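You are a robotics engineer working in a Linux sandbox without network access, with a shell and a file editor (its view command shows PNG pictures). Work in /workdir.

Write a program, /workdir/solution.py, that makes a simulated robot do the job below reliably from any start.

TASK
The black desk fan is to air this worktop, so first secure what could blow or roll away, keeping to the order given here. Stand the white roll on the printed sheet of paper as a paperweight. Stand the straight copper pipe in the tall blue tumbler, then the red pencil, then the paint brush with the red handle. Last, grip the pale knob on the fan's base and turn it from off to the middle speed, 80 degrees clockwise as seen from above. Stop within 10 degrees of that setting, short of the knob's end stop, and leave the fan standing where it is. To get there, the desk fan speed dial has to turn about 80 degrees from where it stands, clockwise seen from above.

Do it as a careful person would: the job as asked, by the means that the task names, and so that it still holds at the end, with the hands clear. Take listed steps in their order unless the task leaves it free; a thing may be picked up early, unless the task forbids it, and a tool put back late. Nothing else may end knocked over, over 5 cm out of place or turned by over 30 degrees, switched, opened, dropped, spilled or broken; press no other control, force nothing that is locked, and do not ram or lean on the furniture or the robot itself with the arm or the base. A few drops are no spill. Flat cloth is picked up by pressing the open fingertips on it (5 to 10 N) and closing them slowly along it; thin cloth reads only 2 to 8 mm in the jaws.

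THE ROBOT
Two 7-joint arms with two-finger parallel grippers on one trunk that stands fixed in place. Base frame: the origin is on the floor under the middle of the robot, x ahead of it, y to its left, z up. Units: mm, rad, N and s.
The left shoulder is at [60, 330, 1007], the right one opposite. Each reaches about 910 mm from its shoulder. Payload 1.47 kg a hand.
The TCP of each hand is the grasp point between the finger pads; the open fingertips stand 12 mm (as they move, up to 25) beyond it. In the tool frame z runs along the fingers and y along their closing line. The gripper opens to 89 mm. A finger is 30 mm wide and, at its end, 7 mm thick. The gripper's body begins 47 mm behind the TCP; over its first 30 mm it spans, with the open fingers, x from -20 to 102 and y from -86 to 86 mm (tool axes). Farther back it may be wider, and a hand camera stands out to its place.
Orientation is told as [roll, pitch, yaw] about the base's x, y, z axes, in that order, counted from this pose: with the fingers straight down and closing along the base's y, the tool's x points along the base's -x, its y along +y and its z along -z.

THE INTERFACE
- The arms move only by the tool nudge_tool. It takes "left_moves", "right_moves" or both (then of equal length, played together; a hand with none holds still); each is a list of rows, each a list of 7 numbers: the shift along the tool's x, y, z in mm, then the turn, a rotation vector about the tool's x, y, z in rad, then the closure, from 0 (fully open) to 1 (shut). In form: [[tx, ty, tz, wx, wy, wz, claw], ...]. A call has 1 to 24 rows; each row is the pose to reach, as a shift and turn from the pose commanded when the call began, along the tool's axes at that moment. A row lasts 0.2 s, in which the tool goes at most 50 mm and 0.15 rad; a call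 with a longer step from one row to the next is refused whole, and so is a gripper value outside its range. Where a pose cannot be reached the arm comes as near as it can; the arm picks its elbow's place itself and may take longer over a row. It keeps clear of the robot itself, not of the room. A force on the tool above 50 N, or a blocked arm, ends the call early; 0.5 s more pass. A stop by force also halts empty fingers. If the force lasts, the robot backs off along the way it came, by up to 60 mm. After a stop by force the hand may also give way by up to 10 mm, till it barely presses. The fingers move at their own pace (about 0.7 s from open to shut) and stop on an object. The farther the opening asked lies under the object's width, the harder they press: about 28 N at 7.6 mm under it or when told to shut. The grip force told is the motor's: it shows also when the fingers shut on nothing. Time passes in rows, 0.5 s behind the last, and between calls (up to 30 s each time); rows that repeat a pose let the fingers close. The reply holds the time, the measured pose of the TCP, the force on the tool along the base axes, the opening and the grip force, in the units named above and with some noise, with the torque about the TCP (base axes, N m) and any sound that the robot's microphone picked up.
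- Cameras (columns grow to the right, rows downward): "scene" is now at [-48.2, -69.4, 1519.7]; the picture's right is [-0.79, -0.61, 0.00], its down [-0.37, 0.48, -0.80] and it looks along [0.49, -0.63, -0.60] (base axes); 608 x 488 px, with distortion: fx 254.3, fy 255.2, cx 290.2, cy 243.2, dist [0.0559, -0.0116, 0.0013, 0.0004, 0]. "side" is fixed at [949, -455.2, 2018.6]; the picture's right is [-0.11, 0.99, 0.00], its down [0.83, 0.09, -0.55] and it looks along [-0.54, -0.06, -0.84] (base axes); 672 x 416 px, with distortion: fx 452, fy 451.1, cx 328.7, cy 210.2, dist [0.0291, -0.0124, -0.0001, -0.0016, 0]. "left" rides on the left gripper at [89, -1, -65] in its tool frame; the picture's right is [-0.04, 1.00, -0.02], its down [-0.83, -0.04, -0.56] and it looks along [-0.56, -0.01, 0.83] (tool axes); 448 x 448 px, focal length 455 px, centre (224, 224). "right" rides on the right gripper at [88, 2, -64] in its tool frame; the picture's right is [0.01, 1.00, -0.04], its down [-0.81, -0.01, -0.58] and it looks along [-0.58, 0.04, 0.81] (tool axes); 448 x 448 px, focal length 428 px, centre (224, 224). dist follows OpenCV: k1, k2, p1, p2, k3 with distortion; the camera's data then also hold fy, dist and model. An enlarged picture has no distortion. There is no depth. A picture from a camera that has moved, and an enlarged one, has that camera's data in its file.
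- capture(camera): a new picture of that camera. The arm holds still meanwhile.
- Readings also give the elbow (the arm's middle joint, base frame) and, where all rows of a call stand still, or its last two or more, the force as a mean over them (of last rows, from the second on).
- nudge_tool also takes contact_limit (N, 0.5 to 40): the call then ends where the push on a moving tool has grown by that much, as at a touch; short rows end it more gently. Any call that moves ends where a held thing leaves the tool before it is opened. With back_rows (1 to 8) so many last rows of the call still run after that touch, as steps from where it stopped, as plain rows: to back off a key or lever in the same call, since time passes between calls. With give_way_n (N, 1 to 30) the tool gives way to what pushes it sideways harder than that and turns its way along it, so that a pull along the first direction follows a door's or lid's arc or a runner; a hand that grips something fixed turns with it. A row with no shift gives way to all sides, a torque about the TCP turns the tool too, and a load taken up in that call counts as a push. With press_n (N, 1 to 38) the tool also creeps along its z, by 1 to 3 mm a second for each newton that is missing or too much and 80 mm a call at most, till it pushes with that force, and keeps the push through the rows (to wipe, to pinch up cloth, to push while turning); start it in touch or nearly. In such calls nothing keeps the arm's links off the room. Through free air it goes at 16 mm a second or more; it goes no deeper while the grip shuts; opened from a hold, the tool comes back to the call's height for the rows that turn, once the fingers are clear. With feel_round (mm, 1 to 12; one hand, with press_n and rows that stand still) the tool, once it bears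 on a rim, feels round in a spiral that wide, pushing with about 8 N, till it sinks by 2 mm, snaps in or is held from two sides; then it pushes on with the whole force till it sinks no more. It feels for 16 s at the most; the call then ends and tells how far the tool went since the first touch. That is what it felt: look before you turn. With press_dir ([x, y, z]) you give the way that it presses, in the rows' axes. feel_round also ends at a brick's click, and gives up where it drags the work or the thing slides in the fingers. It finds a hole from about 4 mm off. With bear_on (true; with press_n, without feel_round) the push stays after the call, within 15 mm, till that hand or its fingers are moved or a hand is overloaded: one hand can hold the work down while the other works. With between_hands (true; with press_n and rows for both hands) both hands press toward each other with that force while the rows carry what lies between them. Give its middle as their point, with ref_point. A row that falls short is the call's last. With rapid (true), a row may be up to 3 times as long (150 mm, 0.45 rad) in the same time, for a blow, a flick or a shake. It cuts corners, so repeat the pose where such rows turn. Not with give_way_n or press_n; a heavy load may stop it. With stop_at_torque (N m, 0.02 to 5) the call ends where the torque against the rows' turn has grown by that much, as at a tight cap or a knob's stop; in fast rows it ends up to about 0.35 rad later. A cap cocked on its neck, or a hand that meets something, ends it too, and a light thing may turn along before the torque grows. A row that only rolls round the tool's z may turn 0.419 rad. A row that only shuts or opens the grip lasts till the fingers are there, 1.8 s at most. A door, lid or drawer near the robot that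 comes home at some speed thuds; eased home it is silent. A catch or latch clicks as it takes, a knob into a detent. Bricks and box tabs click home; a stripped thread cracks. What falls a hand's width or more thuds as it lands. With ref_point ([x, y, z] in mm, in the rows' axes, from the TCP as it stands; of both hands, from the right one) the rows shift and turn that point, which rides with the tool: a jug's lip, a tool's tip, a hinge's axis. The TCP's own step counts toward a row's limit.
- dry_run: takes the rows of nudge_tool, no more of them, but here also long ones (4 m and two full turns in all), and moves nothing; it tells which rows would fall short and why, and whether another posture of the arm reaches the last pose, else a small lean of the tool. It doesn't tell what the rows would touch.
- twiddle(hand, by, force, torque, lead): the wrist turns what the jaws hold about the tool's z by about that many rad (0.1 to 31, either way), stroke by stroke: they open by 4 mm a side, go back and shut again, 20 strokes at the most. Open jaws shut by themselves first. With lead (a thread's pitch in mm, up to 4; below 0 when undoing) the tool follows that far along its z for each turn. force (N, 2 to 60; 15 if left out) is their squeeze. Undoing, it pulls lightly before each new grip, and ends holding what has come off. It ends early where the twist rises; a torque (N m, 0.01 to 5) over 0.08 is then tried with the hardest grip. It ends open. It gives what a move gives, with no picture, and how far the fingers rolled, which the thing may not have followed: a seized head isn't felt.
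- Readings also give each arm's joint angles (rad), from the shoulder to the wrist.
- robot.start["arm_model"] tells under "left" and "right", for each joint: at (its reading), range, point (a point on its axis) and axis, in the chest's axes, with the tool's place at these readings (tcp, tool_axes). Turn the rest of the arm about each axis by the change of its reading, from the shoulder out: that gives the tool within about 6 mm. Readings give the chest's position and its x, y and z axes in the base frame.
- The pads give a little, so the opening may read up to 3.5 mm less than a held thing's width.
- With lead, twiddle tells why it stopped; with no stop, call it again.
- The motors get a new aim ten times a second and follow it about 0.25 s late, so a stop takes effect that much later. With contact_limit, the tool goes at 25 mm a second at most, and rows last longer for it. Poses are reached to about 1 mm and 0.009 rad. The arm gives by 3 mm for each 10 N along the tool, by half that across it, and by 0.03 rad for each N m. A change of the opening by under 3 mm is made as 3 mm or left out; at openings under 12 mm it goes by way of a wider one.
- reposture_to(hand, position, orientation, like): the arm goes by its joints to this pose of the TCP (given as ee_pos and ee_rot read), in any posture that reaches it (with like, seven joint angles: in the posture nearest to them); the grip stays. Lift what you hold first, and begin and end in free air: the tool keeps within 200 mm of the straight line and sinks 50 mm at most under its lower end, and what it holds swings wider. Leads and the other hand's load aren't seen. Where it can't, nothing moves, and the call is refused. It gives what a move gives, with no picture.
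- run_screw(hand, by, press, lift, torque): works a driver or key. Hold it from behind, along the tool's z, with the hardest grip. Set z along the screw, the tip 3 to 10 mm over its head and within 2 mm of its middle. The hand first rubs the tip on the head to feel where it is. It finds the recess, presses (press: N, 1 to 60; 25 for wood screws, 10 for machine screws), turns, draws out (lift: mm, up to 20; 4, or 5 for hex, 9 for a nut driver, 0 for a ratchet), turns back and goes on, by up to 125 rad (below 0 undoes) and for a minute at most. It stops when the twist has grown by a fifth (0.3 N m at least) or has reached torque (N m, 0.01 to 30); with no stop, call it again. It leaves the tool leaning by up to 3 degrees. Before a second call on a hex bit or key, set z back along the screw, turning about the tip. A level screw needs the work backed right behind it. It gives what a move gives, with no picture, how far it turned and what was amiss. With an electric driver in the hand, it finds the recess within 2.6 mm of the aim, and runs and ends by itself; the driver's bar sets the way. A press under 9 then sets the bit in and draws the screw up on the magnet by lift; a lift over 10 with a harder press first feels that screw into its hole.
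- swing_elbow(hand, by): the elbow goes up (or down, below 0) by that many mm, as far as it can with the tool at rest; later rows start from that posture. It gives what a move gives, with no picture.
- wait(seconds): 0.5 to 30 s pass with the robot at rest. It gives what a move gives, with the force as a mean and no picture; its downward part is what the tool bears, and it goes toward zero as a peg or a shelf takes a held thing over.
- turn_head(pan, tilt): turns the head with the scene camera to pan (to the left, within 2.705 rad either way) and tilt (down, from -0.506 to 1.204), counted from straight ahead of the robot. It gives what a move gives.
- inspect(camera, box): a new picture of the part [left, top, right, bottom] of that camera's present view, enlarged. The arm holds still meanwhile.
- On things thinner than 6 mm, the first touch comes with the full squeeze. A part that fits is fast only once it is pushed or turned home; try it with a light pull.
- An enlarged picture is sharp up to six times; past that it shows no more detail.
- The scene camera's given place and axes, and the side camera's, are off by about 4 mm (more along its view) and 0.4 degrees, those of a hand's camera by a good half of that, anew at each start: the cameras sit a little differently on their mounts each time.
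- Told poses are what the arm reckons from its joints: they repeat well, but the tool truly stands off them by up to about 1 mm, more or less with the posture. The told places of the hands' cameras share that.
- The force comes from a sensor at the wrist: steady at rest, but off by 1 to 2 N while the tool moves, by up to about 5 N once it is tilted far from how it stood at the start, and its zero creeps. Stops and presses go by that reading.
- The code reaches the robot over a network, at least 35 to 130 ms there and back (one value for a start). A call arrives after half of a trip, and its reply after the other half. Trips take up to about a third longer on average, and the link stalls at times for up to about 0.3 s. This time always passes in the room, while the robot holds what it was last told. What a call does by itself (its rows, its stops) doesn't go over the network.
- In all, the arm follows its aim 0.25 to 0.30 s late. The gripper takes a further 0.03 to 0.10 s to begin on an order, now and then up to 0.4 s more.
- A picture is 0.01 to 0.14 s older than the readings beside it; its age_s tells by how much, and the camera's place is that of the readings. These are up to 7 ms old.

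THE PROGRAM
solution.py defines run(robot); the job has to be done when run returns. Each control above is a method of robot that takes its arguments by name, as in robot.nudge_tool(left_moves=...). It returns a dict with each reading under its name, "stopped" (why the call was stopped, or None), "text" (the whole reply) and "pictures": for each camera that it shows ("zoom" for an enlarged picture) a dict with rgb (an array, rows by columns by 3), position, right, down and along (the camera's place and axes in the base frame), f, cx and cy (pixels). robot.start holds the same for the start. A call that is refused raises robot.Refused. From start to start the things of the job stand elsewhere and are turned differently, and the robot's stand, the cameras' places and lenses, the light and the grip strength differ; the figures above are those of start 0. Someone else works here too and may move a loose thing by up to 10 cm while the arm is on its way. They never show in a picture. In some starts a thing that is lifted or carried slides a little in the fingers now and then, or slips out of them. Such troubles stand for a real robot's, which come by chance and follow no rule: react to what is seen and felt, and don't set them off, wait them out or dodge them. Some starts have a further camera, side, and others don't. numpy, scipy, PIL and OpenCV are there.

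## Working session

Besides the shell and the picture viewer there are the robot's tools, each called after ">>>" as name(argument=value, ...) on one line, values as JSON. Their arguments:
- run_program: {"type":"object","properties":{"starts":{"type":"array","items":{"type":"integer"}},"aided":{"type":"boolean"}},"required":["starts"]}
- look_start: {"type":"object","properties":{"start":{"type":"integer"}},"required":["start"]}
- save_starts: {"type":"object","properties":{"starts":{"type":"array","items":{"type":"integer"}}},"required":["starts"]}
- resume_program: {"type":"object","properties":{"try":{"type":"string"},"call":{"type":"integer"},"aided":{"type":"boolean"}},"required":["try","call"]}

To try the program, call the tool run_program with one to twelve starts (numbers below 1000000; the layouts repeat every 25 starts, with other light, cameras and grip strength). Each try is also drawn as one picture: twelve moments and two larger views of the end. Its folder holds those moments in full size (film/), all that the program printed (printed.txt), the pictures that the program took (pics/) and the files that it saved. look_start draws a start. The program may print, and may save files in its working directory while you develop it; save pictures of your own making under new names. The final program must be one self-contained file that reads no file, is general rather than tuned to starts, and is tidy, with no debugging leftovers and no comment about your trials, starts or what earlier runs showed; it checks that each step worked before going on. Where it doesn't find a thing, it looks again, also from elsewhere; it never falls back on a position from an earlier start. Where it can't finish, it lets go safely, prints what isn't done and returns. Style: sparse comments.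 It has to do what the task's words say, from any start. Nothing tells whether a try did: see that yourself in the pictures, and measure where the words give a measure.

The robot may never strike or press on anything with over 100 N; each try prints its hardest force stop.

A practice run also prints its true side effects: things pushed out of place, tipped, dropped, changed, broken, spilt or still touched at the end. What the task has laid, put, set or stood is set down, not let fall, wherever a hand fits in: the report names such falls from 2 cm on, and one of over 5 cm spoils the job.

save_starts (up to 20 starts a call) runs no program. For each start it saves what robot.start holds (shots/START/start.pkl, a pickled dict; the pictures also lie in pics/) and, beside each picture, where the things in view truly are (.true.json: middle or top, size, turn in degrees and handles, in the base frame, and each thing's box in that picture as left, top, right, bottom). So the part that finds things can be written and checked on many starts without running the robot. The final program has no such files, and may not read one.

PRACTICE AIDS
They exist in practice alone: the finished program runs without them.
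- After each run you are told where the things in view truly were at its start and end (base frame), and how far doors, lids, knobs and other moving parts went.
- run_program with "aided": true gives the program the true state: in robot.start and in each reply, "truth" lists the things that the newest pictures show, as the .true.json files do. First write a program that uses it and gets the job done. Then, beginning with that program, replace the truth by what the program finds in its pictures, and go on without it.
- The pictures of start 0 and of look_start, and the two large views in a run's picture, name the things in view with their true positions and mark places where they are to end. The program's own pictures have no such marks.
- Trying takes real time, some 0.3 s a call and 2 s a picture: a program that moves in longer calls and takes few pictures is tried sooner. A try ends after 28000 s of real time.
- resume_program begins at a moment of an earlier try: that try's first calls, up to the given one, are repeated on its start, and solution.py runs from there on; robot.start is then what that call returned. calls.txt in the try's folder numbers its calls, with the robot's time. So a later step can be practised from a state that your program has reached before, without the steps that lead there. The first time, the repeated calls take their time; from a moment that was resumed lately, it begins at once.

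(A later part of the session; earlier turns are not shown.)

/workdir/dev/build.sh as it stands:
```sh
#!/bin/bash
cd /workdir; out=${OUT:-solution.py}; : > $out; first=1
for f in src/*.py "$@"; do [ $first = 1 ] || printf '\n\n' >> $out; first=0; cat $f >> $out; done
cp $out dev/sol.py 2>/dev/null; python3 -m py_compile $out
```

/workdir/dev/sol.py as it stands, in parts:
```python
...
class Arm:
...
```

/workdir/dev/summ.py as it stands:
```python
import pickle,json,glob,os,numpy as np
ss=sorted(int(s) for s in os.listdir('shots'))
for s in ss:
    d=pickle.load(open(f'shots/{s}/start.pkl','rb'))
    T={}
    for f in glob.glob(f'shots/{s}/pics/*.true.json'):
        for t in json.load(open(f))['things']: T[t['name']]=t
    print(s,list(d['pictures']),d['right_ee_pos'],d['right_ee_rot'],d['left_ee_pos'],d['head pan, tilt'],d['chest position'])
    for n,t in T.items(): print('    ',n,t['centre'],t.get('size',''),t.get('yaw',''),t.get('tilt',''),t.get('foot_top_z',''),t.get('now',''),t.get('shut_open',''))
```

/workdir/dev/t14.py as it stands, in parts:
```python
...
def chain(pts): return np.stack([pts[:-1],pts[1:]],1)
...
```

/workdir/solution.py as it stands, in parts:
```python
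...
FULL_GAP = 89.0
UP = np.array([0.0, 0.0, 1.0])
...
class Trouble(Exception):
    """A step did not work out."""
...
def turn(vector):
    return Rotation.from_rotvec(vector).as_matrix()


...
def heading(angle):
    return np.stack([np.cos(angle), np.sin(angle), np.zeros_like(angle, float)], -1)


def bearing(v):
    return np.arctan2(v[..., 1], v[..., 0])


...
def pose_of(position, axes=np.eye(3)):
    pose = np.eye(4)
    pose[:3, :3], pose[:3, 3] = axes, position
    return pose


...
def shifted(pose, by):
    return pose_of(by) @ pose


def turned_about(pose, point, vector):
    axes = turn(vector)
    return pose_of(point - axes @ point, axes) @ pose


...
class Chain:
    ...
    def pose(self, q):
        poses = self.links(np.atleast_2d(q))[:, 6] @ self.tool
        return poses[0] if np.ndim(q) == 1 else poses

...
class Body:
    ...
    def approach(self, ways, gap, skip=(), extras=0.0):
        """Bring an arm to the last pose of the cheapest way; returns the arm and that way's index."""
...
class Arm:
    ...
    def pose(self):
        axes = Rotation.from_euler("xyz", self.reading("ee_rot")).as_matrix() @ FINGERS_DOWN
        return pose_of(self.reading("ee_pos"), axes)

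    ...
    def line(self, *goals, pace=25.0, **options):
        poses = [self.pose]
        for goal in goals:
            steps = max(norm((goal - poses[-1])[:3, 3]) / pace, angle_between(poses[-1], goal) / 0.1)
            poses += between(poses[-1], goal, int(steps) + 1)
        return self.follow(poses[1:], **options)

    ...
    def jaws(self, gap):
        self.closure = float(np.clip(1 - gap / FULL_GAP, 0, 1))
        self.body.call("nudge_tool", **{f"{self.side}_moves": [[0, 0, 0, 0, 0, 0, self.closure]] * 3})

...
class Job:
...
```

View /tmp/d503.png

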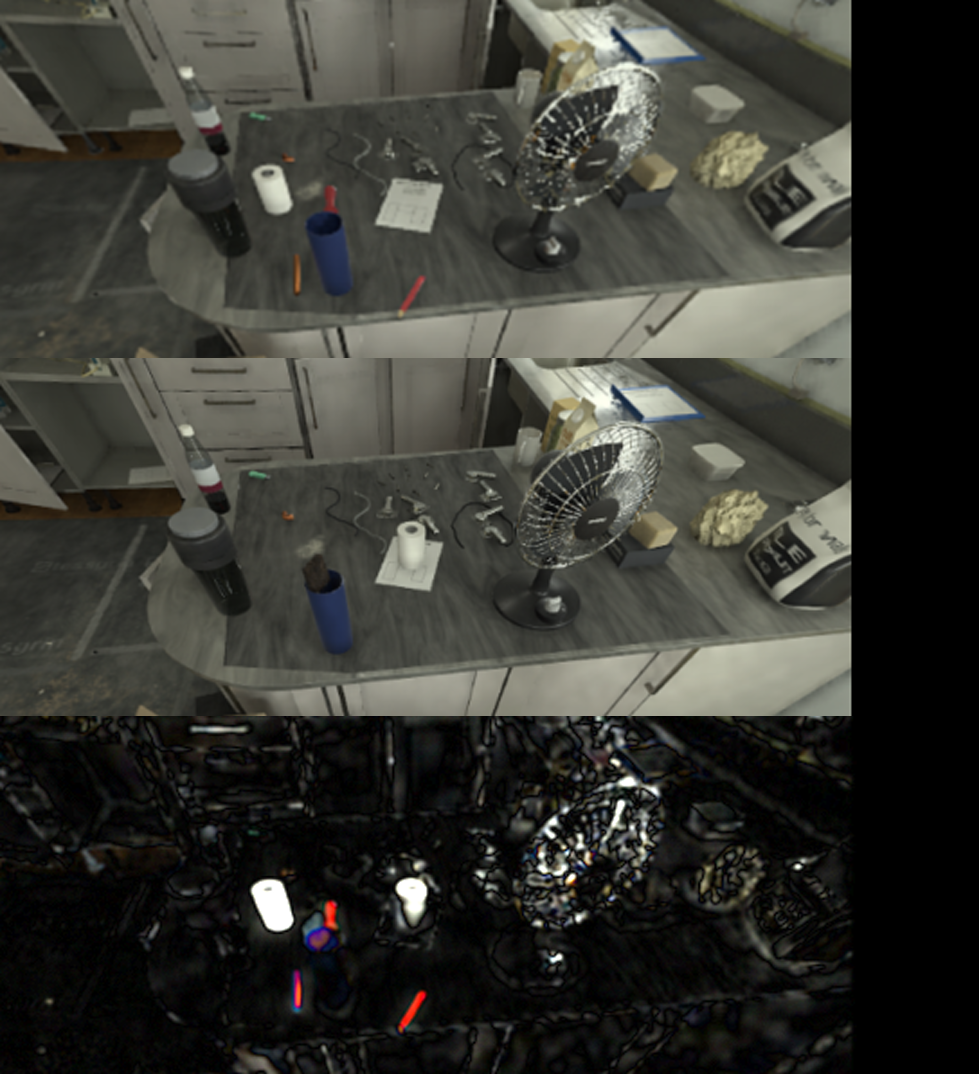

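```bash
cd /workdir && grep -l LYING runs/*/log.txt | tr '\n' ' '; echo; grep -c "TROUBLE.*roll slipped" runs/*/log.txt | grep -v ':0' | tr '\n' ' '; echo; sed -n 160,176p runs/040_start503/calls.txt | tr '\n' ';'; echo; python3 -c "
import json;d=json.load(open('shots/3/pics/000_scene.true.json'));print([t for t in (d if isinstance(d,list) else d.get('things',d)) if 'roll' in t['name']])"
cat > dev/x_flip.py <<'E'
# dev only: tip the roll over in a known direction, then stand it on a chosen end; stop after the roll step
_set_down=set_down; TOP=[]
def set_down(arm,places,extras=0.0):
    if arm.load.name=='roll' and not TOP:
        w=arm.world; rng=np.random.default_rng(1)
        here=(arm.pose@arm.load.pose)[:3,3]*[1,1,0]+w.level*UP
        a=bearing(here-arm.chain.shoulder)+np.pi/2*(1 if FLIP else -1)
        TOP.append(np.cross(heading(a),UP))
        poses=[turned_about(pose_of(here-2*UP,turn(UP*y)),here+48*UP,heading(a)*1.35)@np.linalg.inv(arm.load.pose) for y in np.arange(24)*np.pi/12]
        poses+=[turned_about(pose_of(here+12*UP,turn(UP*y)),here+60*UP,heading(a)*1.0)@np.linalg.inv(arm.load.pose) for y in np.arange(24)*np.pi/12]
        arm.body.approach({arm:[[p] for p in poses]},FULL_GAP)
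        arm.jaws(89); arm.line(shifted(arm.pose,60*UP)); arm.jaws(0)
        raise Trouble('tipped on purpose')
    return _set_down(arm,places,extras)
_grips_for=grips_for
def grips_for(world,thing,skew,play):
    if not thing.upright and (thing.pose[:3,2]@TOP[0]<0)!=FLIP: return []
    return _grips_for(world,thing,skew,play)
Job.stand_in_tumbler=lambda self,name: None
Job.set_knob=lambda self: None
E
echo "FLIP=True" > /tmp/flip.py; dev/build.sh /tmp/flip.py dev/x_flip.py dev/x_log.py
```

```text
runs/017_start308/log.txt runs/021_start300/log.txt runs/021_start303/log.txt runs/021_start319/log.txt runs/021_start322/log.txt runs/022_start305/log.txt runs/022_start316/log.txt runs/022_start318/log.txt runs/024_start410/log.txt runs/036_start413/log.txt 
runs/039_start454/log.txt:2 
160 214.8 s reposture_to;161 216.0 s nudge_tool;162 217.9 s nudge_tool;163 219.0 s reposture_to;164 220.0 s reposture_to;165 221.0 s reposture_to;166 221.0 s capture;167 223.6 s reposture_to;168 224.7 s reposture_to;169 225.9 s reposture_to;170 227.1 s reposture_to;171 228.3 s reposture_to;172 228.3 s capture;173 232.5 s reposture_to;174 233.6 s reposture_to;175 233.7 s capture;176 236.6 s reposture_to;
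[{'name': 'masking film roll', 'centre': [827.0, 254.0, 907.0], 'size': [69.0, 69.0, 94.0], 'yaw': 51.0, 'tilt': 0, 'foot_top_z': [860.0, 954.0], 'box': [240, 185, 260, 211]}]
```

>>> run_program(starts=[2,7], aided=true)

```text
start 2: the program ran to its end; ended at 305 s after 210 calls; force stops 0; side effects: none; picture: runs/041_start2/film.png
truly, at the start (base frame, mm): masking film roll middle [423.0, 774.0, 1000.0], turned -128.0 degrees; delivery note middle [734.0, 540.0, 950.0], its own corners [[600.0, 560.0, 950.0], [670.0, 420.0, 950.0], [869.0, 520.0, 950.0], [798.0, 660.0, 950.0]], 100% lying open; copper pipe offcut middle [477.0, 468.0, 957.0], turned -21.0 degrees; tall tumbler middle [300.0, 536.0, 1045.0], turned -173.0 degrees; carpenters pencil middle [573.0, 563.0, 953.0], turned 38.0 degrees; paint brush middle [534.0, 752.0, 958.0], turned 36.0 degrees; desk fan speed dial middle [769.0, 140.0, 1000.0], turned to 0.0 degrees (shut 0.0, open 120.0); drink shaker lid middle [273.0, 798.0, 1163.0], turned 169.0 degrees; drink shaker middle [273.0, 798.0, 1040.0], turned 169.0 degrees
truly, at the end (base frame, mm): masking film roll middle [733.0, 538.0, 1001.0], turned -173.0 degrees; delivery note middle [734.0, 540.0, 950.0], its own corners [[600.0, 560.0, 950.0], [670.0, 420.0, 950.0], [869.0, 520.0, 950.0], [798.0, 660.0, 950.0]], 100% lying open; copper pipe offcut middle [477.0, 468.0, 957.0], turned -21.0 degrees; tall tumbler middle [300.0, 536.0, 1045.0], turned -173.0 degrees; carpenters pencil middle [577.0, 561.0, 953.0], turned 44.0 degrees; paint brush middle [534.0, 752.0, 958.0], turned 36.0 degrees; desk fan speed dial middle [769.0, 140.0, 1000.0], turned to 0.0 degrees (shut 0.0, open 120.0)
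truly, parts that move: desk fan speed dial turns from 0 (shut) to 120 (open) degrees: 0 at the start, 0 to 0 on the way, 0 at the end; desk fan vanes turns from 0 (shut) to 180 (open) degrees: 0 at the start, 0 to 0 on the way, 0 at the end; shallow glass cupboard door turns from 0 (shut) to 100 (open) degrees: 0 at the start, 0 to 0 on the way, 0 at the end

start 7: the program ran to its end; ended at 342 s after 222 calls; force stops 0; side effects: none; picture: runs/041_start7/film.png
truly, at the start (base frame, mm): masking film roll middle [745.0, 867.0, 878.0], turned 150.0 degrees; delivery note middle [768.0, 580.0, 835.0], its own corners [[693.0, 671.0, 835.0], [657.0, 540.0, 835.0], [844.0, 488.0, 835.0], [880.0, 620.0, 835.0]], 100% lying open; copper pipe offcut middle [459.0, 867.0, 842.0], turned 100.0 degrees; tall tumbler middle [464.0, 697.0, 918.0], turned -174.0 degrees; carpenters pencil middle [526.0, 577.0, 838.0], turned 1.0 degrees; paint brush middle [740.0, 784.0, 843.0], turned -180.0 degrees; desk fan speed dial middle [544.0, 266.0, 879.0], turned to 0.0 degrees (shut 0.0, open 120.0); desk fan vanes middle [569.0, 274.0, 1079.0], turned to 0.0 degrees (shut 0.0, open 180.0); desk fan middle [605.0, 285.0, 1019.0], turned -73.0 degrees
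truly, at the end (base frame, mm): masking film roll middle [772.0, 582.0, 878.0], turned 121.0 degrees; delivery note middle [770.0, 580.0, 835.0], its own corners [[694.0, 671.0, 835.0], [659.0, 539.0, 835.0], [846.0, 489.0, 835.0], [882.0, 621.0, 835.0]], 100% lying open; copper pipe offcut middle [459.0, 867.0, 842.0], turned 100.0 degrees; tall tumbler middle [464.0, 697.0, 918.0], turned -174.0 degrees; carpenters pencil middle [526.0, 577.0, 838.0], turned 1.0 degrees; paint brush middle [740.0, 784.0, 843.0], turned -180.0 degrees; desk fan speed dial middle [544.0, 266.0, 879.0], turned to 0.0 degrees (shut 0.0, open 120.0)
truly, parts that move: desk fan speed dial turns from 0 (shut) to 120 (open) degrees: 0 at the start, 0 to 0 on the way, 0 at the end; desk fan vanes turns from 0 (shut) to 180 (open) degrees: 0 at the start, 0 to 0 on the way, 0 at the end; shallow glass cupboard door turns from 0 (shut) to 100 (open) degrees: 0 at the start, 0 to 0 on the way, 0 at the end; shallow china cupboard door turns from 0 (shut) to 100 (open) degrees: 0 at the start, 0 to 0 on the way, 0 at the end
```

```bash
cd /workdir && cat > dev/t60.py <<'E'
import pickle,sys,glob
for d in sorted(glob.glob('runs/'+sys.argv[1]+'*')):
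    start,LOG,W,C=pickle.load(open(d+'/log.pkl','rb'))
    last=None; print(d)
    for i,(side,rd,pic,h) in enumerate(LOG):
        for t in rd.get('truth',[]):
            if 'roll' in t['name']:
                k=(t['centre'],t['yaw'],t['tilt'])
                if k!=last: print('  ',i,rd['tag'],{a:b for a,b in t.items() if a not in('name','box')})
                last=k
E
python3 dev/t60.py 041; grep -h "LYING\|TROUBLE\|plan_pick" runs/041*/log.txt | cut -c1-160
```

```text
runs/041_start2
   0  survey_triple {'centre': [423.0, 774.0, 1000.0], 'size': [75.0, 75.0, 102.0], 'yaw': -128.0, 'tilt': 0, 'foot_top_z': [950.0, 1051.0]}
   23 roll find {'centre': [438.0, 580.0, 1000.0], 'size': [75.0, 75.0, 102.0], 'yaw': -102.0, 'tilt': 0, 'foot_top_z': [950.0, 1051.0]}
   28  check_place {'centre': [462.0, 538.0, 1000.0], 'size': [75.0, 75.0, 102.0], 'yaw': -103.0, 'tilt': 0, 'foot_top_z': [950.0, 1051.0]}
   29 roll find {'centre': [488.0, 530.0, 1000.0], 'size': [75.0, 75.0, 102.0], 'yaw': -113.0, 'tilt': 0, 'foot_top_z': [950.0, 1051.0]}
   34 roll find {'centre': [733.0, 538.0, 1001.0], 'size': [75.0, 75.0, 102.0], 'yaw': -173.0, 'tilt': 0, 'foot_top_z': [950.0, 1052.0]}
runs/041_start7
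   0  survey_triple {'centre': [745.0, 867.0, 878.0], 'size': [63.0, 63.0, 86.0], 'yaw': 150.0, 'tilt': 0, 'foot_top_z': [835.0, 920.0]}
   20 roll find {'centre': [555.0, -58.0, 878.0], 'size': [63.0, 63.0, 86.0], 'yaw': 119.0, 'tilt': 0, 'foot_top_z': [835.0, 921.0]}
   25 roll find {'centre': [772.0, 582.0, 878.0], 'size': [63.0, 63.0, 86.0], 'yaw': 121.0, 'tilt': 0, 'foot_top_z': [835.0, 921.0]}
== plan_pick [] left tilt 20 u along 0 skew 0.0 open 89 cost 0.7  cpu2
TROUBLE NoWay no arm gets there 
== plan_pick [] left tilt 40 d along 0 skew 0.0 open 89 cost 0.5  cpu3
TROUBLE Trouble the jaws did not close on the roll as they should 
== plan_pick [] left tilt 40 d along 0 skew 0.0 open 89 cost 0.5  cpu2
== plan_pick [] left tilt 50 u along 0 skew 0.0 open 89 cost 3.3  cpu2
TROUBLE NoWay no arm gets there 
== plan_pick [] left tilt 20 u along 0 skew 0.0 open 89 cost 0.7  cpu3
```

```bash
cd /workdir && cat > dev/x_flip.py <<'E'
# dev only: lay the roll on its side, then stand it on a chosen end; stop after the roll step
_set_down=set_down; TOP=[]
_forget=Arm.forget_load
def forget_load(self):
    if not TOP: TOP.append((self.pose@self.load.pose)[:3,2])
    _forget(self)
Arm.forget_load=forget_load
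def set_down(arm,places,extras=0.0):
    if arm.load.name=='roll' and not TOP:
        w=arm.world; d,_,h=arm.load.size
        here=(arm.pose@arm.load.pose)[:3,3]*[1,1,0]+(w.level+d/2)*UP
        az=bearing(np.linalg.inv(arm.load.pose)[:3,2])
        frames=[turn(UP*y)@turn([0,np.pi/2,0])@turn(-UP*az) for y in np.arange(24)*np.pi/12]
        _set_down(arm,[pose_of(here-h/2*f[:,2],f) for f in frames])
        raise Trouble('laid down on purpose')
    return _set_down(arm,places,extras)
_grips_for=grips_for
def grips_for(world,thing,skew,play):
    if not thing.upright and (thing.pose[:3,2]@TOP[0]<0)!=FLIP: return []
    return [g for g in _grips_for(world,thing,skew,play) if TOP or -g.pose[2,2]<0.55]
Job.stand_in_tumbler=lambda self,name: None
Job.set_knob=lambda self: None
E
dev/build.sh /tmp/flip.py dev/x_flip.py dev/x_log.py; python3 dev/summ.py 2>/dev/null | head -5 | cut -c1-250
```

```text
0 ['scene', 'right', 'left', 'side'] [217.3, -325.8, 1317.9] [0.002, -0.003, 0.002] [319.4, -29.7, 1243.1] [-0.911, 0.649] [-0.1, 0.0, 1007.1]
     masking film roll [611.0, -704.0, 925.0] [72.0, 72.0, 97.0] 55.0 0 [876.0, 973.0]  
     delivery note [476.0, -1012.0, 877.0]      
     copper pipe offcut [508.0, -554.0, 883.0] [117.0, 12.0, 14.0] 60.0 0 [876.0, 890.0]  
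     tall tumbler [284.0, -940.0, 964.0] [72.0, 70.0, 176.0] -14.0 0 [876.0, 1052.0]  
```

>>> run_program(starts=[507,502], aided=true)

```text
start 507: the program ran to its end; ended at 296 s after 194 calls; force stops 0; side effects: tape roll tipped; picture: runs/042_start507/film.png
truly, at the start (base frame, mm): masking film roll middle [338.0, 817.0, 1025.0], turned -165.0 degrees; delivery note middle [594.0, 597.0, 976.0], its own corners [[456.0, 610.0, 975.0], [535.0, 471.0, 975.0], [732.0, 583.0, 976.0], [653.0, 722.0, 975.0]], 100% lying open; copper pipe offcut middle [103.0, 581.0, 983.0], turned 145.0 degrees; tall tumbler middle [230.0, 441.0, 1072.0], turned -116.0 degrees; carpenters pencil middle [401.0, 395.0, 979.0], turned 46.0 degrees; paint brush middle [402.0, 741.0, 984.0], turned -135.0 degrees; desk fan speed dial middle [668.0, 153.0, 1026.0], turned to 0.0 degrees (shut 0.0, open 120.0)
truly, at the end (base frame, mm): masking film roll middle [595.0, 598.0, 1025.0], turned -3.0 degrees; delivery note middle [594.0, 596.0, 976.0], its own corners [[456.0, 610.0, 975.0], [535.0, 471.0, 975.0], [732.0, 583.0, 976.0], [653.0, 722.0, 975.0]], 100% lying open; copper pipe offcut middle [103.0, 581.0, 983.0], turned 145.0 degrees; tall tumbler middle [230.0, 441.0, 1072.0], turned -116.0 degrees; carpenters pencil middle [401.0, 395.0, 979.0], turned 46.0 degrees; paint brush middle [402.0, 741.0, 984.0], turned -135.0 degrees; desk fan speed dial middle [668.0, 153.0, 1026.0], turned to 0.0 degrees (shut 0.0, open 120.0)
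truly, parts that move: desk fan speed dial turns from 0 (shut) to 120 (open) degrees: 0 at the start, 0 to 0 on the way, 0 at the end; desk fan vanes turns from 0 (shut) to 180 (open) degrees: 0 at the start, 0 to 0 on the way, 0 at the end; shallow glass cupboard door turns from 0 (shut) to 100 (open) degrees: 0 at the start, 0 to 0 on the way, 0 at the end

start 502: the program ran to its end; ended at 596 s after 323 calls; force stops 0; side effects: tape roll tipped; tape roll lies mostly off the cloth; picture: runs/042_start502/film.png
truly, at the start (base frame, mm): masking film roll middle [423.0, 774.0, 1000.0], turned -128.0 degrees; delivery note middle [734.0, 540.0, 950.0], its own corners [[600.0, 560.0, 950.0], [670.0, 420.0, 950.0], [869.0, 520.0, 950.0], [798.0, 660.0, 950.0]], 100% lying open; copper pipe offcut middle [477.0, 468.0, 957.0], turned -21.0 degrees; tall tumbler middle [300.0, 536.0, 1045.0], turned -173.0 degrees; carpenters pencil middle [573.0, 563.0, 953.0], turned 38.0 degrees; paint brush middle [534.0, 752.0, 958.0], turned 36.0 degrees; desk fan speed dial middle [769.0, 140.0, 1000.0], turned to 0.0 degrees (shut 0.0, open 120.0)
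truly, at the end (base frame, mm): masking film roll middle [397.0, 759.0, 987.0], turned 51.0 degrees; delivery note middle [734.0, 540.0, 950.0], its own corners [[600.0, 560.0, 950.0], [670.0, 420.0, 950.0], [869.0, 520.0, 950.0], [798.0, 660.0, 950.0]], 100% lying open; copper pipe offcut middle [477.0, 468.0, 957.0], turned -21.0 degrees; tall tumbler middle [300.0, 536.0, 1045.0], turned -173.0 degrees; carpenters pencil middle [573.0, 563.0, 953.0], turned 38.0 degrees; paint brush middle [534.0, 752.0, 958.0], turned 36.0 degrees; desk fan speed dial middle [769.0, 140.0, 1000.0], turned to 0.0 degrees (shut 0.0, open 120.0)
truly, parts that move: desk fan speed dial turns from 0 (shut) to 120 (open) degrees: 0 at the start, 0 to 0 on the way, 0 at the end; desk fan vanes turns from 0 (shut) to 180 (open) degrees: 0 at the start, 0 to 0 on the way, 0 at the end; shallow glass cupboard door turns from 0 (shut) to 100 (open) degrees: 0 at the start, 0 to 0 on the way, 0 at the end
Stopped because no arm can take the roll to its place. Not done: stand the roll on the sheet, stand the pipe in the tumbler, stand the pencil in the tumbler, stand the brush in the tumbler, turn the knob to the middle speed.
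```

```bash
cd /workdir && python3 dev/t60.py 042; grep -h "LYING\|TROUBLE\|plan_pick" runs/042*507/log.txt | cut -c1-160; echo "FLIP=False" > /tmp/noflip.py; dev/build.sh /tmp/noflip.py dev/x_flip.py dev/x_log.py
```

```text
runs/042_start502
   0  survey_triple {'centre': [423.0, 774.0, 1000.0], 'size': [75.0, 75.0, 102.0], 'yaw': -128.0, 'tilt': 0, 'foot_top_z': [950.0, 1051.0]}
   22  check_place {'centre': [386.0, 737.0, 1000.0], 'size': [75.0, 75.0, 102.0], 'yaw': -128.0, 'tilt': 0, 'foot_top_z': [950.0, 1051.0]}
   28 roll find {'centre': [384.0, 738.0, 987.0], 'size': [75.0, 75.0, 102.0], 'yaw': 45.0, 'tilt': 90, 'foot_top_z': [945.0, 1029.0]}
   34  check_place {'centre': [392.0, 751.0, 987.0], 'size': [75.0, 75.0, 102.0], 'yaw': 45.0, 'tilt': 90, 'foot_top_z': [937.0, 1037.0]}
   35 roll find {'centre': [397.0, 759.0, 987.0], 'size': [75.0, 75.0, 102.0], 'yaw': 51.0, 'tilt': 90, 'foot_top_z': [934.0, 1040.0]}
runs/042_start507
   0  survey_triple {'centre': [338.0, 817.0, 1025.0], 'size': [74.0, 74.0, 100.0], 'yaw': -165.0, 'tilt': 0, 'foot_top_z': [975.0, 1075.0]}
   26 roll find {'centre': [338.0, 815.0, 1012.0], 'size': [74.0, 74.0, 100.0], 'yaw': 45.0, 'tilt': 90, 'foot_top_z': [963.0, 1062.0]}
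   33 roll find {'centre': [595.0, 598.0, 1025.0], 'size': [74.0, 74.0, 100.0], 'yaw': -3.0, 'tilt': 180, 'foot_top_z': [976.0, 1075.0]}
== plan_pick [] left tilt 60 u along 0 skew 0.0 open 89 cost 1.0  cpu2
TROUBLE Trouble laid down on purpose 
== find ['roll'] [ 373.6  780.1 1012. ] yaw 135 [ 73.8  73.8 101.4] LYING cpu4
== find ['roll'] [ 373.5  779.7 1012.2] yaw 135 [ 74.2  74.2 102. ] LYING cpu3
== plan_pick [] left tilt 90 u along 0 skew 0.0 open 89 cost 1.7  cpu2
```

>>> run_program(starts=[507], aided=true)

```text
start 507: the program ran to its end; ended at 296 s after 194 calls; force stops 0; side effects: none; picture: runs/043_start507/film.png
truly, at the start (base frame, mm): masking film roll middle [338.0, 817.0, 1025.0], turned -165.0 degrees; delivery note middle [594.0, 597.0, 976.0], its own corners [[456.0, 610.0, 975.0], [535.0, 471.0, 975.0], [732.0, 583.0, 976.0], [653.0, 722.0, 975.0]], 100% lying open; copper pipe offcut middle [103.0, 581.0, 983.0], turned 145.0 degrees; tall tumbler middle [230.0, 441.0, 1072.0], turned -116.0 degrees; carpenters pencil middle [401.0, 395.0, 979.0], turned 46.0 degrees; paint brush middle [402.0, 741.0, 984.0], turned -135.0 degrees; desk fan speed dial middle [668.0, 153.0, 1026.0], turned to 0.0 degrees (shut 0.0, open 120.0)
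truly, at the end (base frame, mm): masking film roll middle [595.0, 598.0, 1025.0], turned 24.0 degrees; delivery note middle [594.0, 597.0, 976.0], its own corners [[456.0, 610.0, 975.0], [535.0, 471.0, 975.0], [732.0, 583.0, 976.0], [653.0, 722.0, 975.0]], 100% lying open; copper pipe offcut middle [103.0, 581.0, 983.0], turned 145.0 degrees; tall tumbler middle [230.0, 441.0, 1072.0], turned -116.0 degrees; carpenters pencil middle [401.0, 395.0, 979.0], turned 46.0 degrees; paint brush middle [402.0, 741.0, 984.0], turned -135.0 degrees; desk fan speed dial middle [668.0, 153.0, 1026.0], turned to 0.0 degrees (shut 0.0, open 120.0)
truly, parts that move: desk fan speed dial turns from 0 (shut) to 120 (open) degrees: 0 at the start, 0 to 0 on the way, 0 at the end; desk fan vanes turns from 0 (shut) to 180 (open) degrees: 0 at the start, 0 to 0 on the way, 0 at the end
```

```bash
cd /workdir && dev/build.sh; cat dev/t45.py dev/reb.py; for r in 017_start308 024_start410 036_start413; do echo "## $r"; n=$(grep -n "TROUBLE" runs/$r/log.txt | head -1 | cut -d: -f1); grep -n "STOP\|LYING\|TROUBLE\|plan_pick\|find \['roll\|== grasp" runs/$r/log.txt | head -14 | cut -c1-190; done; echo; grep -n "STOP\|LYING\|TROUBLE\|plan_pick\|PIC 3[345]" runs/042_start502/log.txt | cut -c1-170 | sed -n 4,24p
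```

```text
# planner stress test on logged worlds
from reb import *
import re,sys
def fresh(run):
    body,P=rebuild(run); w=body.world; txt=open(f'../runs/{run}/log.txt').read(); th={}
    for n in USUAL_SIZE:
        m=re.search(r"== find \['%s'\] \[([^]]*)\] yaw (-?\d+) \[([^]]*)\]"%n,txt)
        th[n]=Thing(n,None,np.array(m[3].split(),float)).at(np.array(m[1].split(),float),rad(float(m[2])))
    th.update(fan=w.things['fan'],knob=w.things['knob']); w.things=th; w.worktop.discount(th.values())
    return body
def cases(body,rng,n):
    w=body.world; base=dict(w.things); order=['roll',*RODS]
    def stage(name):
        th=dict(base)
        for o in order[:order.index(name)]:
            if o=='roll': th[o]=th[o].at(th['sheet'].foot,0.)
            else: del th[o]
        return th
    def free(t,skip):
        b=t.balls(); pts=b[:,:3]*[1,1,0]+(w.level+5)*UP
        return (w.distance(pts,skip)-b[:,3]).min()>3 and w.inland(pts).min()>15 and w.reach(t.middle)<900 and (t.name=='tumbler' or norm((t.middle-w.things['tumbler'].foot)[:2])>45)
    for name in order:
        for kind in ('moved','dropped','goal'):
            for k in range(n):
                for _ in range(100):
                    w.things=stage(name); who=name if kind!='goal' else 'sheet' if name=='roll' else 'tumbler'; t=w.things[who]
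                    if kind=='dropped':
                        g=w.things['sheet' if name=='roll' else 'tumbler'].foot
                        t=t.at(t.foot+(g-t.foot)*rng.uniform(0,1)+rng.normal(0,50,3)*[1,1,0],rng.uniform(0,6.28))
                        if name=='roll': t=replace(t,pose=shifted(turned_about(t.pose,t.middle,t.pose[:3,1]*np.pi/2),(t.size[0]-t.size[2])/2*UP))
                    else: t=t.at(t.foot+rng.uniform(60,100)*heading(rng.uniform(0,6.28)),t.yaw)
                    if who=='sheet' or free(t,[who]): break
                else: continue
                w.things[who]=t; yield name,kind
if __name__=='__main__':
  for run in sys.argv[1:]:
    body=fresh(run); w=body.world; out=[]; N=0; t0=time.time()
    for name,kind in cases(body,np.random.default_rng(int(run[-3:])),2):
        N+=1
        for body.margin in (14,7):
            try: plan_pick(body,w.things[name]); break
            except Trouble:
                out.append(f'{name}/{kind}/{body.margin} r{w.reach(w.things[name].middle):.0f}')
                if body.margin==7: pickle.dump((run,name,kind,dict(w.things)),open(f'/tmp/noplan_{run[-3:]}_{N}.pkl','wb'))
    print(run,N,round(time.time()-t0),out,flush=True)
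# rebuild(run) -> Body on a Fake robot with the run's world
from fake import *
def rebuild(run,k=-1):
    D=pickle.load(open(f'/workdir/runs/{run}/log.pkl','rb')); st,P,T=survey_log(f'/workdir/runs/{run}/log.pkl'); c=f'/tmp/w_{run}.pkl'
    if os.path.exists(c): w=pickle.load(open(c,'rb'))
    else:
        n=sum('survey' in p.rd['tag'] for p in P)
        w=World([Chain(st,k).shoulder for k in SIDES]); TT=[P[k:k+3] for k in range(0,n,3)]; recognise(w,TT[:4],chart(w,TT[:4])); (chart(w,TT),w.worktop.discount(w.things.values())) if len(TT)>4 else 0; pickle.dump(w,open(c,'wb'))
    r=Fake(st); r.q={k:PARKED.copy() for k in SIDES}; body=Body(r); body.world.__dict__.update(w.__dict__); body.readings.update(r.state())
    body.first=dict(w.things); w=body.world; lv,th=D[2][k][1]
    for t in body.first.values(): t.pose=shifted(t.pose,(lv-w.level)*UP)
    w.level=lv; grey={}
    for p in P: p.grey=grey.get(p.side,np.full(3,85,np.float32)); p.balance(w); grey[p.side]=p.grey; p.tag=p.rd['tag']
    w.things={n:Thing(n,*v) for n,v in th.items()}; body.D=D
    return body,P
## 017_start308
37:  35 t58.7 nudge l feel_level>lower>feel [473.1 535.1 924.1] F [0.2 0.5 0.8] M [-0.05, 0.03, 0.0] g 40.0 STOP stopped in row 2 (left hand): the force on the tool changed by as much as was
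50:== find ['roll'] [767.8 847.4 896.5] yaw 0 [69.4 69.4 94.1]  cpu1
51:== plan_pick [] left tilt 60 u along 0 skew 0.0 open 89 cost 1.0  cpu2
59:== grasp []  cpu0
60:  50 t83.2 repos l set_down>swing [ 756.3  844.  1091. ] F [ 0.3  0.2 -0.4] M [0.04, -0.01, 0.02] g 0.0 STOP stopped (left hand): the held thing left the tool; the commanded pose is now t
62:TROUBLE Trouble the arm was stopped: stopped (left hand): the held thing left the tool; the commanded pose is now the measured one
71:== find ['roll'] [714.  850.9 929.9] yaw 154 [66.8 66.8 94.1] LYING cpu1
72:!! plan_pick [] Trouble no arm can take the roll to its place
73:TROUBLE Trouble no arm can take the roll to its place
80:== find ['roll'] [710.7 853.5 930. ] yaw 154 [66.9 66.9 92.2] LYING cpu1
81:!! plan_pick [] Trouble no arm can take the roll to its place
82:TROUBLE Trouble no arm can take the roll to its place
89:== find ['roll'] [713.1 852.8 929.8] yaw 154 [66.6 66.6 94.2] LYING cpu1
90:!! plan_pick [] Trouble no arm can take the roll to its place
## 024_start410
39:  37 t59.0 nudge r feel_level>lower>feel [572.4 148.5 969.5] F [ 0.3 -0.3 -0.3] M [0.02, 0.01, 0.01] g 39.6 STOP stopped in row 24 (right hand): the force on the tool changed by as much a
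49:  47 t77.6 nudge l feel_level>lower>feel [533.6 519.5 970. ] F [-0.5  0.   0.9] M [-0.01, -0.02, 0.03] g 40.4 STOP stopped in row 24 (left hand): the force on the tool changed by as much 
54:  52 t88.5 nudge l feel_level>lower>feel [523.5 292.8 970.4] F [-0.2  0.1  0.5] M [-0.01, 0.0, 0.01] g 40.4 STOP stopped in row 24 (left hand): the force on the tool changed by as much as
68:== find ['roll'] [507.9 796.  942.4] yaw 0 [72.9 72.9 97.6]  cpu1
69:== plan_pick [] left tilt 40 u along 0 skew 0.0 open 89 cost 0.6  cpu2
79:== grasp []  cpu0
81:  70 t120.5 repos l set_down>swing [ 704.4  515.9 1081.4] F [0.  0.1 0.3] M [0.0, 0.03, 0.0] g 9.2 STOP stopped (left hand): the held thing left the tool; the commanded pose is now the me
83:TROUBLE Trouble the arm was stopped: stopped (left hand): the held thing left the tool; the commanded pose is now the measured one 
92:== find ['roll'] [650.2 545.4 978.7] yaw 64 [72.5 72.5 97.1] LYING cpu4
100:== find ['roll'] [649.6 547.3 978.7] yaw 65 [72.6 72.6 97.2] LYING cpu3
101:!! plan_pick [] Trouble no arm can take the roll to its place
102:TROUBLE Trouble no arm can take the roll to its place 
109:== find ['roll'] [649.7 546.7 978.7] yaw 65 [72.5 72.5 97. ] LYING cpu4
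118:== find ['roll'] [649.8 545.7 978.7] yaw 65 [72.6 72.6 97.2] LYING cpu4
## 036_start413
64:  61 t75.1 nudge r feel_level>lower>feel [ 307.8 -642.   886. ] F [-0.4  0.   0.3] M [0.02, -0.09, -0.03] g 40.5 STOP stopped in row 4 (right hand): the force on the tool changed by as mu
72:  69 t89.2 nudge r feel_level>lower>feel [ 377.3 -529.4  886.1] F [-0.4  0.   0.3] M [-0.01, -0.04, -0.03] g 40.5 STOP stopped in row 3 (right hand): the force on the tool changed by as m
89:  86 t113.2 nudge r feel_level>lower>feel [ 517.3 -562.5  886.1] F [-0.7  0.1  0.8] M [0.03, -0.03, 0.01] g 40.5 STOP stopped in row 5 (right hand): the force on the tool changed by as mu
114:== find ['roll'] [ 751.5 -811.1  858.5] yaw 0 [71.5 71.5 96.3]  cpu1
115:== plan_pick [] right tilt 40 u along 0 skew 0.0 open 89 cost 2.8  cpu2
129:== grasp []  cpu0
131:  119 t160.4 repos r set_down>swing>reposture [ 633.5 -865.7 1050.5] F [0.  0.4 0. ] M [-0.01, -0.02, -0.04] g 3.2 STOP stopped (right hand): the held thing left the tool; the commanded 
133:TROUBLE Trouble the arm was stopped: stopped (right hand): the held thing left the tool; the commanded pose is now the measured one 
146:== find ['roll'] [ 503.1 -956.1  895.1] yaw 21 [73.1 73.1 98.4] LYING cpu3
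158:== find ['roll'] [ 504.4 -957.   894.9] yaw 21 [72.8 72.8 98. ] LYING cpu2
159:== plan_pick [] right tilt 90 u along 0 skew 0.0 open 89 cost 6.6 RELAY cpu4
170:== grasp []  cpu0
182:  160 t217.1 nudge r take>set_down>lower>feel [ 484.1 -565.8  933.3] F [-0.2 -0.3  0.3] M [0.05, -0.07, -0.12] g 70.4 STOP stopped in row 8 (right hand): the force on the tool changed by
189:== find ['roll'] [ 482.2 -571.6  858.5] yaw 0 [70.8 70.8 96.5]  cpu1

133:== plan_pick [] left tilt 60 u along 0 skew 0.0 open 89 cost 1.1  cpu1
142:TROUBLE Trouble the roll is no longer where it was seen 
156:== plan_pick [] left tilt 60 u along 0 skew 0.0 open 89 cost 1.0  cpu1
185:  165 t224.3 nudge l set_down>set_down>lower>feel [404.5 717.  992.5] F [-1.2  0.8  0.5] M [-0.02, -0.1, -0.03] g 74.5 STOP stopped in row 9 (left hand): the force on
189:TROUBLE Trouble laid down on purpose 
197:== find ['roll'] [418.9 703.  987. ] yaw 135 [74.  74.  99.4] LYING cpu4
209:== find ['roll'] [419.4 702.3 987.1] yaw 135 [74.2 74.2 99.6] LYING cpu4
210:== plan_pick [] left tilt 90 u along 0 skew 0.9 open 89 cost 11.3  cpu16
221:   PIC 33 left  check_place
224:   PIC 34 left  check_place
226:  197 t286.3 nudge l take>grasp>feel [ 366.7  753.6 1010.6] F [-0.7  0.7  1.4] M [-0.07, -0.11, -0.09] g 88.9 STOP stopped in row 10 (left hand): the force on the too
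229:TROUBLE Trouble a finger met the roll 
245:   PIC 35 left roll find  el58 [4.3, 9.1]
253:== find ['roll'] [434.3 727.7 987.1] yaw 141 [74.1 74.1 99.4] LYING cpu4
264:== find ['roll'] [434.9 727.9 987.1] yaw 141 [74.1 74.1 99.4] LYING cpu4
265:!! plan_pick [] NoWay no arm can take the roll to its place
266:TROUBLE NoWay no arm can take the roll to its place 
272:== find ['roll'] [435.5 727.7 987.4] yaw 141 [ 74.7  74.7 100.3] LYING cpu4
283:== find ['roll'] [434.9 727.8 987.1] yaw 141 [74.2 74.2 99.6] LYING cpu4
284:!! plan_pick [] NoWay no arm can take the roll to its place
285:TROUBLE NoWay no arm can take the roll to its place 
```

```bash
cd /workdir && md5sum solution.py && python3 - <<'E'
import pickle,numpy as np
np.set_printoptions(precision=2,suppress=True)
for r,hand in (('017_start308',(756.3,844)),('024_start410',(704.4,515.9)),('036_start413',(633.5,-865.7))):
    D=pickle.load(open(f'runs/{r}/log.pkl','rb'))
    for n,(lv,th) in D[2][:3]:
        if 'roll' in th:
            P,s=th['roll']; m=P[:3,3]+P[:3,2]*s[2]/2
            print(r,n,'middle',m,'axis',P[:3,2],'along',(m[:2]-hand)@P[:2,2],'disp',m[:2]-hand)
E
sed -n 125,134p runs/036_start413/log.txt | cut -c1-130;  sed -n 163,171p runs/036_start413/log.txt | cut -c1-130
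```

```text
2cb458ffde4ff2884770d46398fe0197  solution.py
017_start308 56 middle [671.68 871.46 929.92] axis [-0.9   0.44  0.  ] along 88.114015910303 disp [-84.62  27.46]
017_start308 60 middle [669.12 873.46 929.98] axis [-0.9   0.43  0.  ] along 91.33581637684122 disp [-87.18  29.46]
024_start410 83 middle [605.59 567.91 978.73] axis [-0.91  0.42 -0.  ] along 111.54671789705199 disp [-98.81  52.01]
024_start410 95 middle [605.84 566.49 978.73] axis [-0.9   0.43  0.  ] along 110.72934530069092 disp [-98.56  50.59]
036_start413 459 middle [ 386.47 -834.02  906.91] axis [0. 0. 1.] along 0.0 disp [-247.03   31.68]
== share roll 0.82
  115 t153.6 nudge r take>grasp>feel [ 749.6 -809.6  934.2] F [-0.4  0.2  0.1] M [0.01, -0.04, -0.01] g 88.8  
  116 t156.2 nudge r take>grasp>jaws [ 749.8 -809.2  934.5] F [-0.5  0.1  1.2] M [0.03, -0.06, -0.02] g 71.3  
  117 t157.5 nudge r take>grasp>leaving_by [ 748.8 -809.1  988.7] F [-0.2  0.  -1.2] M [0.02, -0.03, -0.01] g 71.3  
== grasp []  cpu0
  118 t159.0 repos r set_down>swing>reposture [ 698.9 -837.8 1016.9] F [ 0.2  0.  -1. ] M [0.03, 0.04, -0.06] g 71.3  
  119 t160.4 repos r set_down>swing>reposture [ 633.5 -865.7 1050.5] F [0.  0.4 0. ] M [-0.01, -0.02, -0.04] g 3.2 STOP stopped (r
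!! set_down [] Trouble the arm was stopped: stopped (right hand): the held thing left the tool; the commanded pose is now the meas
TROUBLE Trouble the arm was stopped: stopped (right hand): the held thing left the tool; the commanded pose is now the measured on
  120 t161.5 nudge r free_hands>jaws [ 633.4 -866.  1050.4] F [-0.1  0.1  0.1] M [0.03, -0.01, -0.04] g 0.0  
== share roll 1.0
  144 t193.8 nudge r take>grasp>move [ 525.2 -946.   954.1] F [-0.4  0.4 -0.5] M [-0.05, -0.07, -0.02] g 88.8  
   PIC 23 right  check_place
== share roll 0.99
  146 t196.7 nudge r take>grasp>feel [ 526.4 -945.8  898.9] F [-0.2  0.   0.3] M [0.05, -0.02, -0.02] g 88.8  
  147 t198.2 nudge r take>grasp>jaws [ 526.3 -945.9  899.7] F [-0.1 -0.4  0.2] M [0.04, 0.02, -0.02] g 70.4  
  148 t199.6 nudge r take>grasp>leaving_by [ 525.4 -945.8  954. ] F [ 0.2  0.3 -0.9] M [-0.01, 0.05, -0.07] g 70.4  
== grasp []  cpu0
  149 t200.7 repos r take>set_down>swing>reposture [ 548.7 -893.1  952.4] F [-0.3  0.  -1. ] M [0.03, -0.01, -0.03] g 70.4  
```

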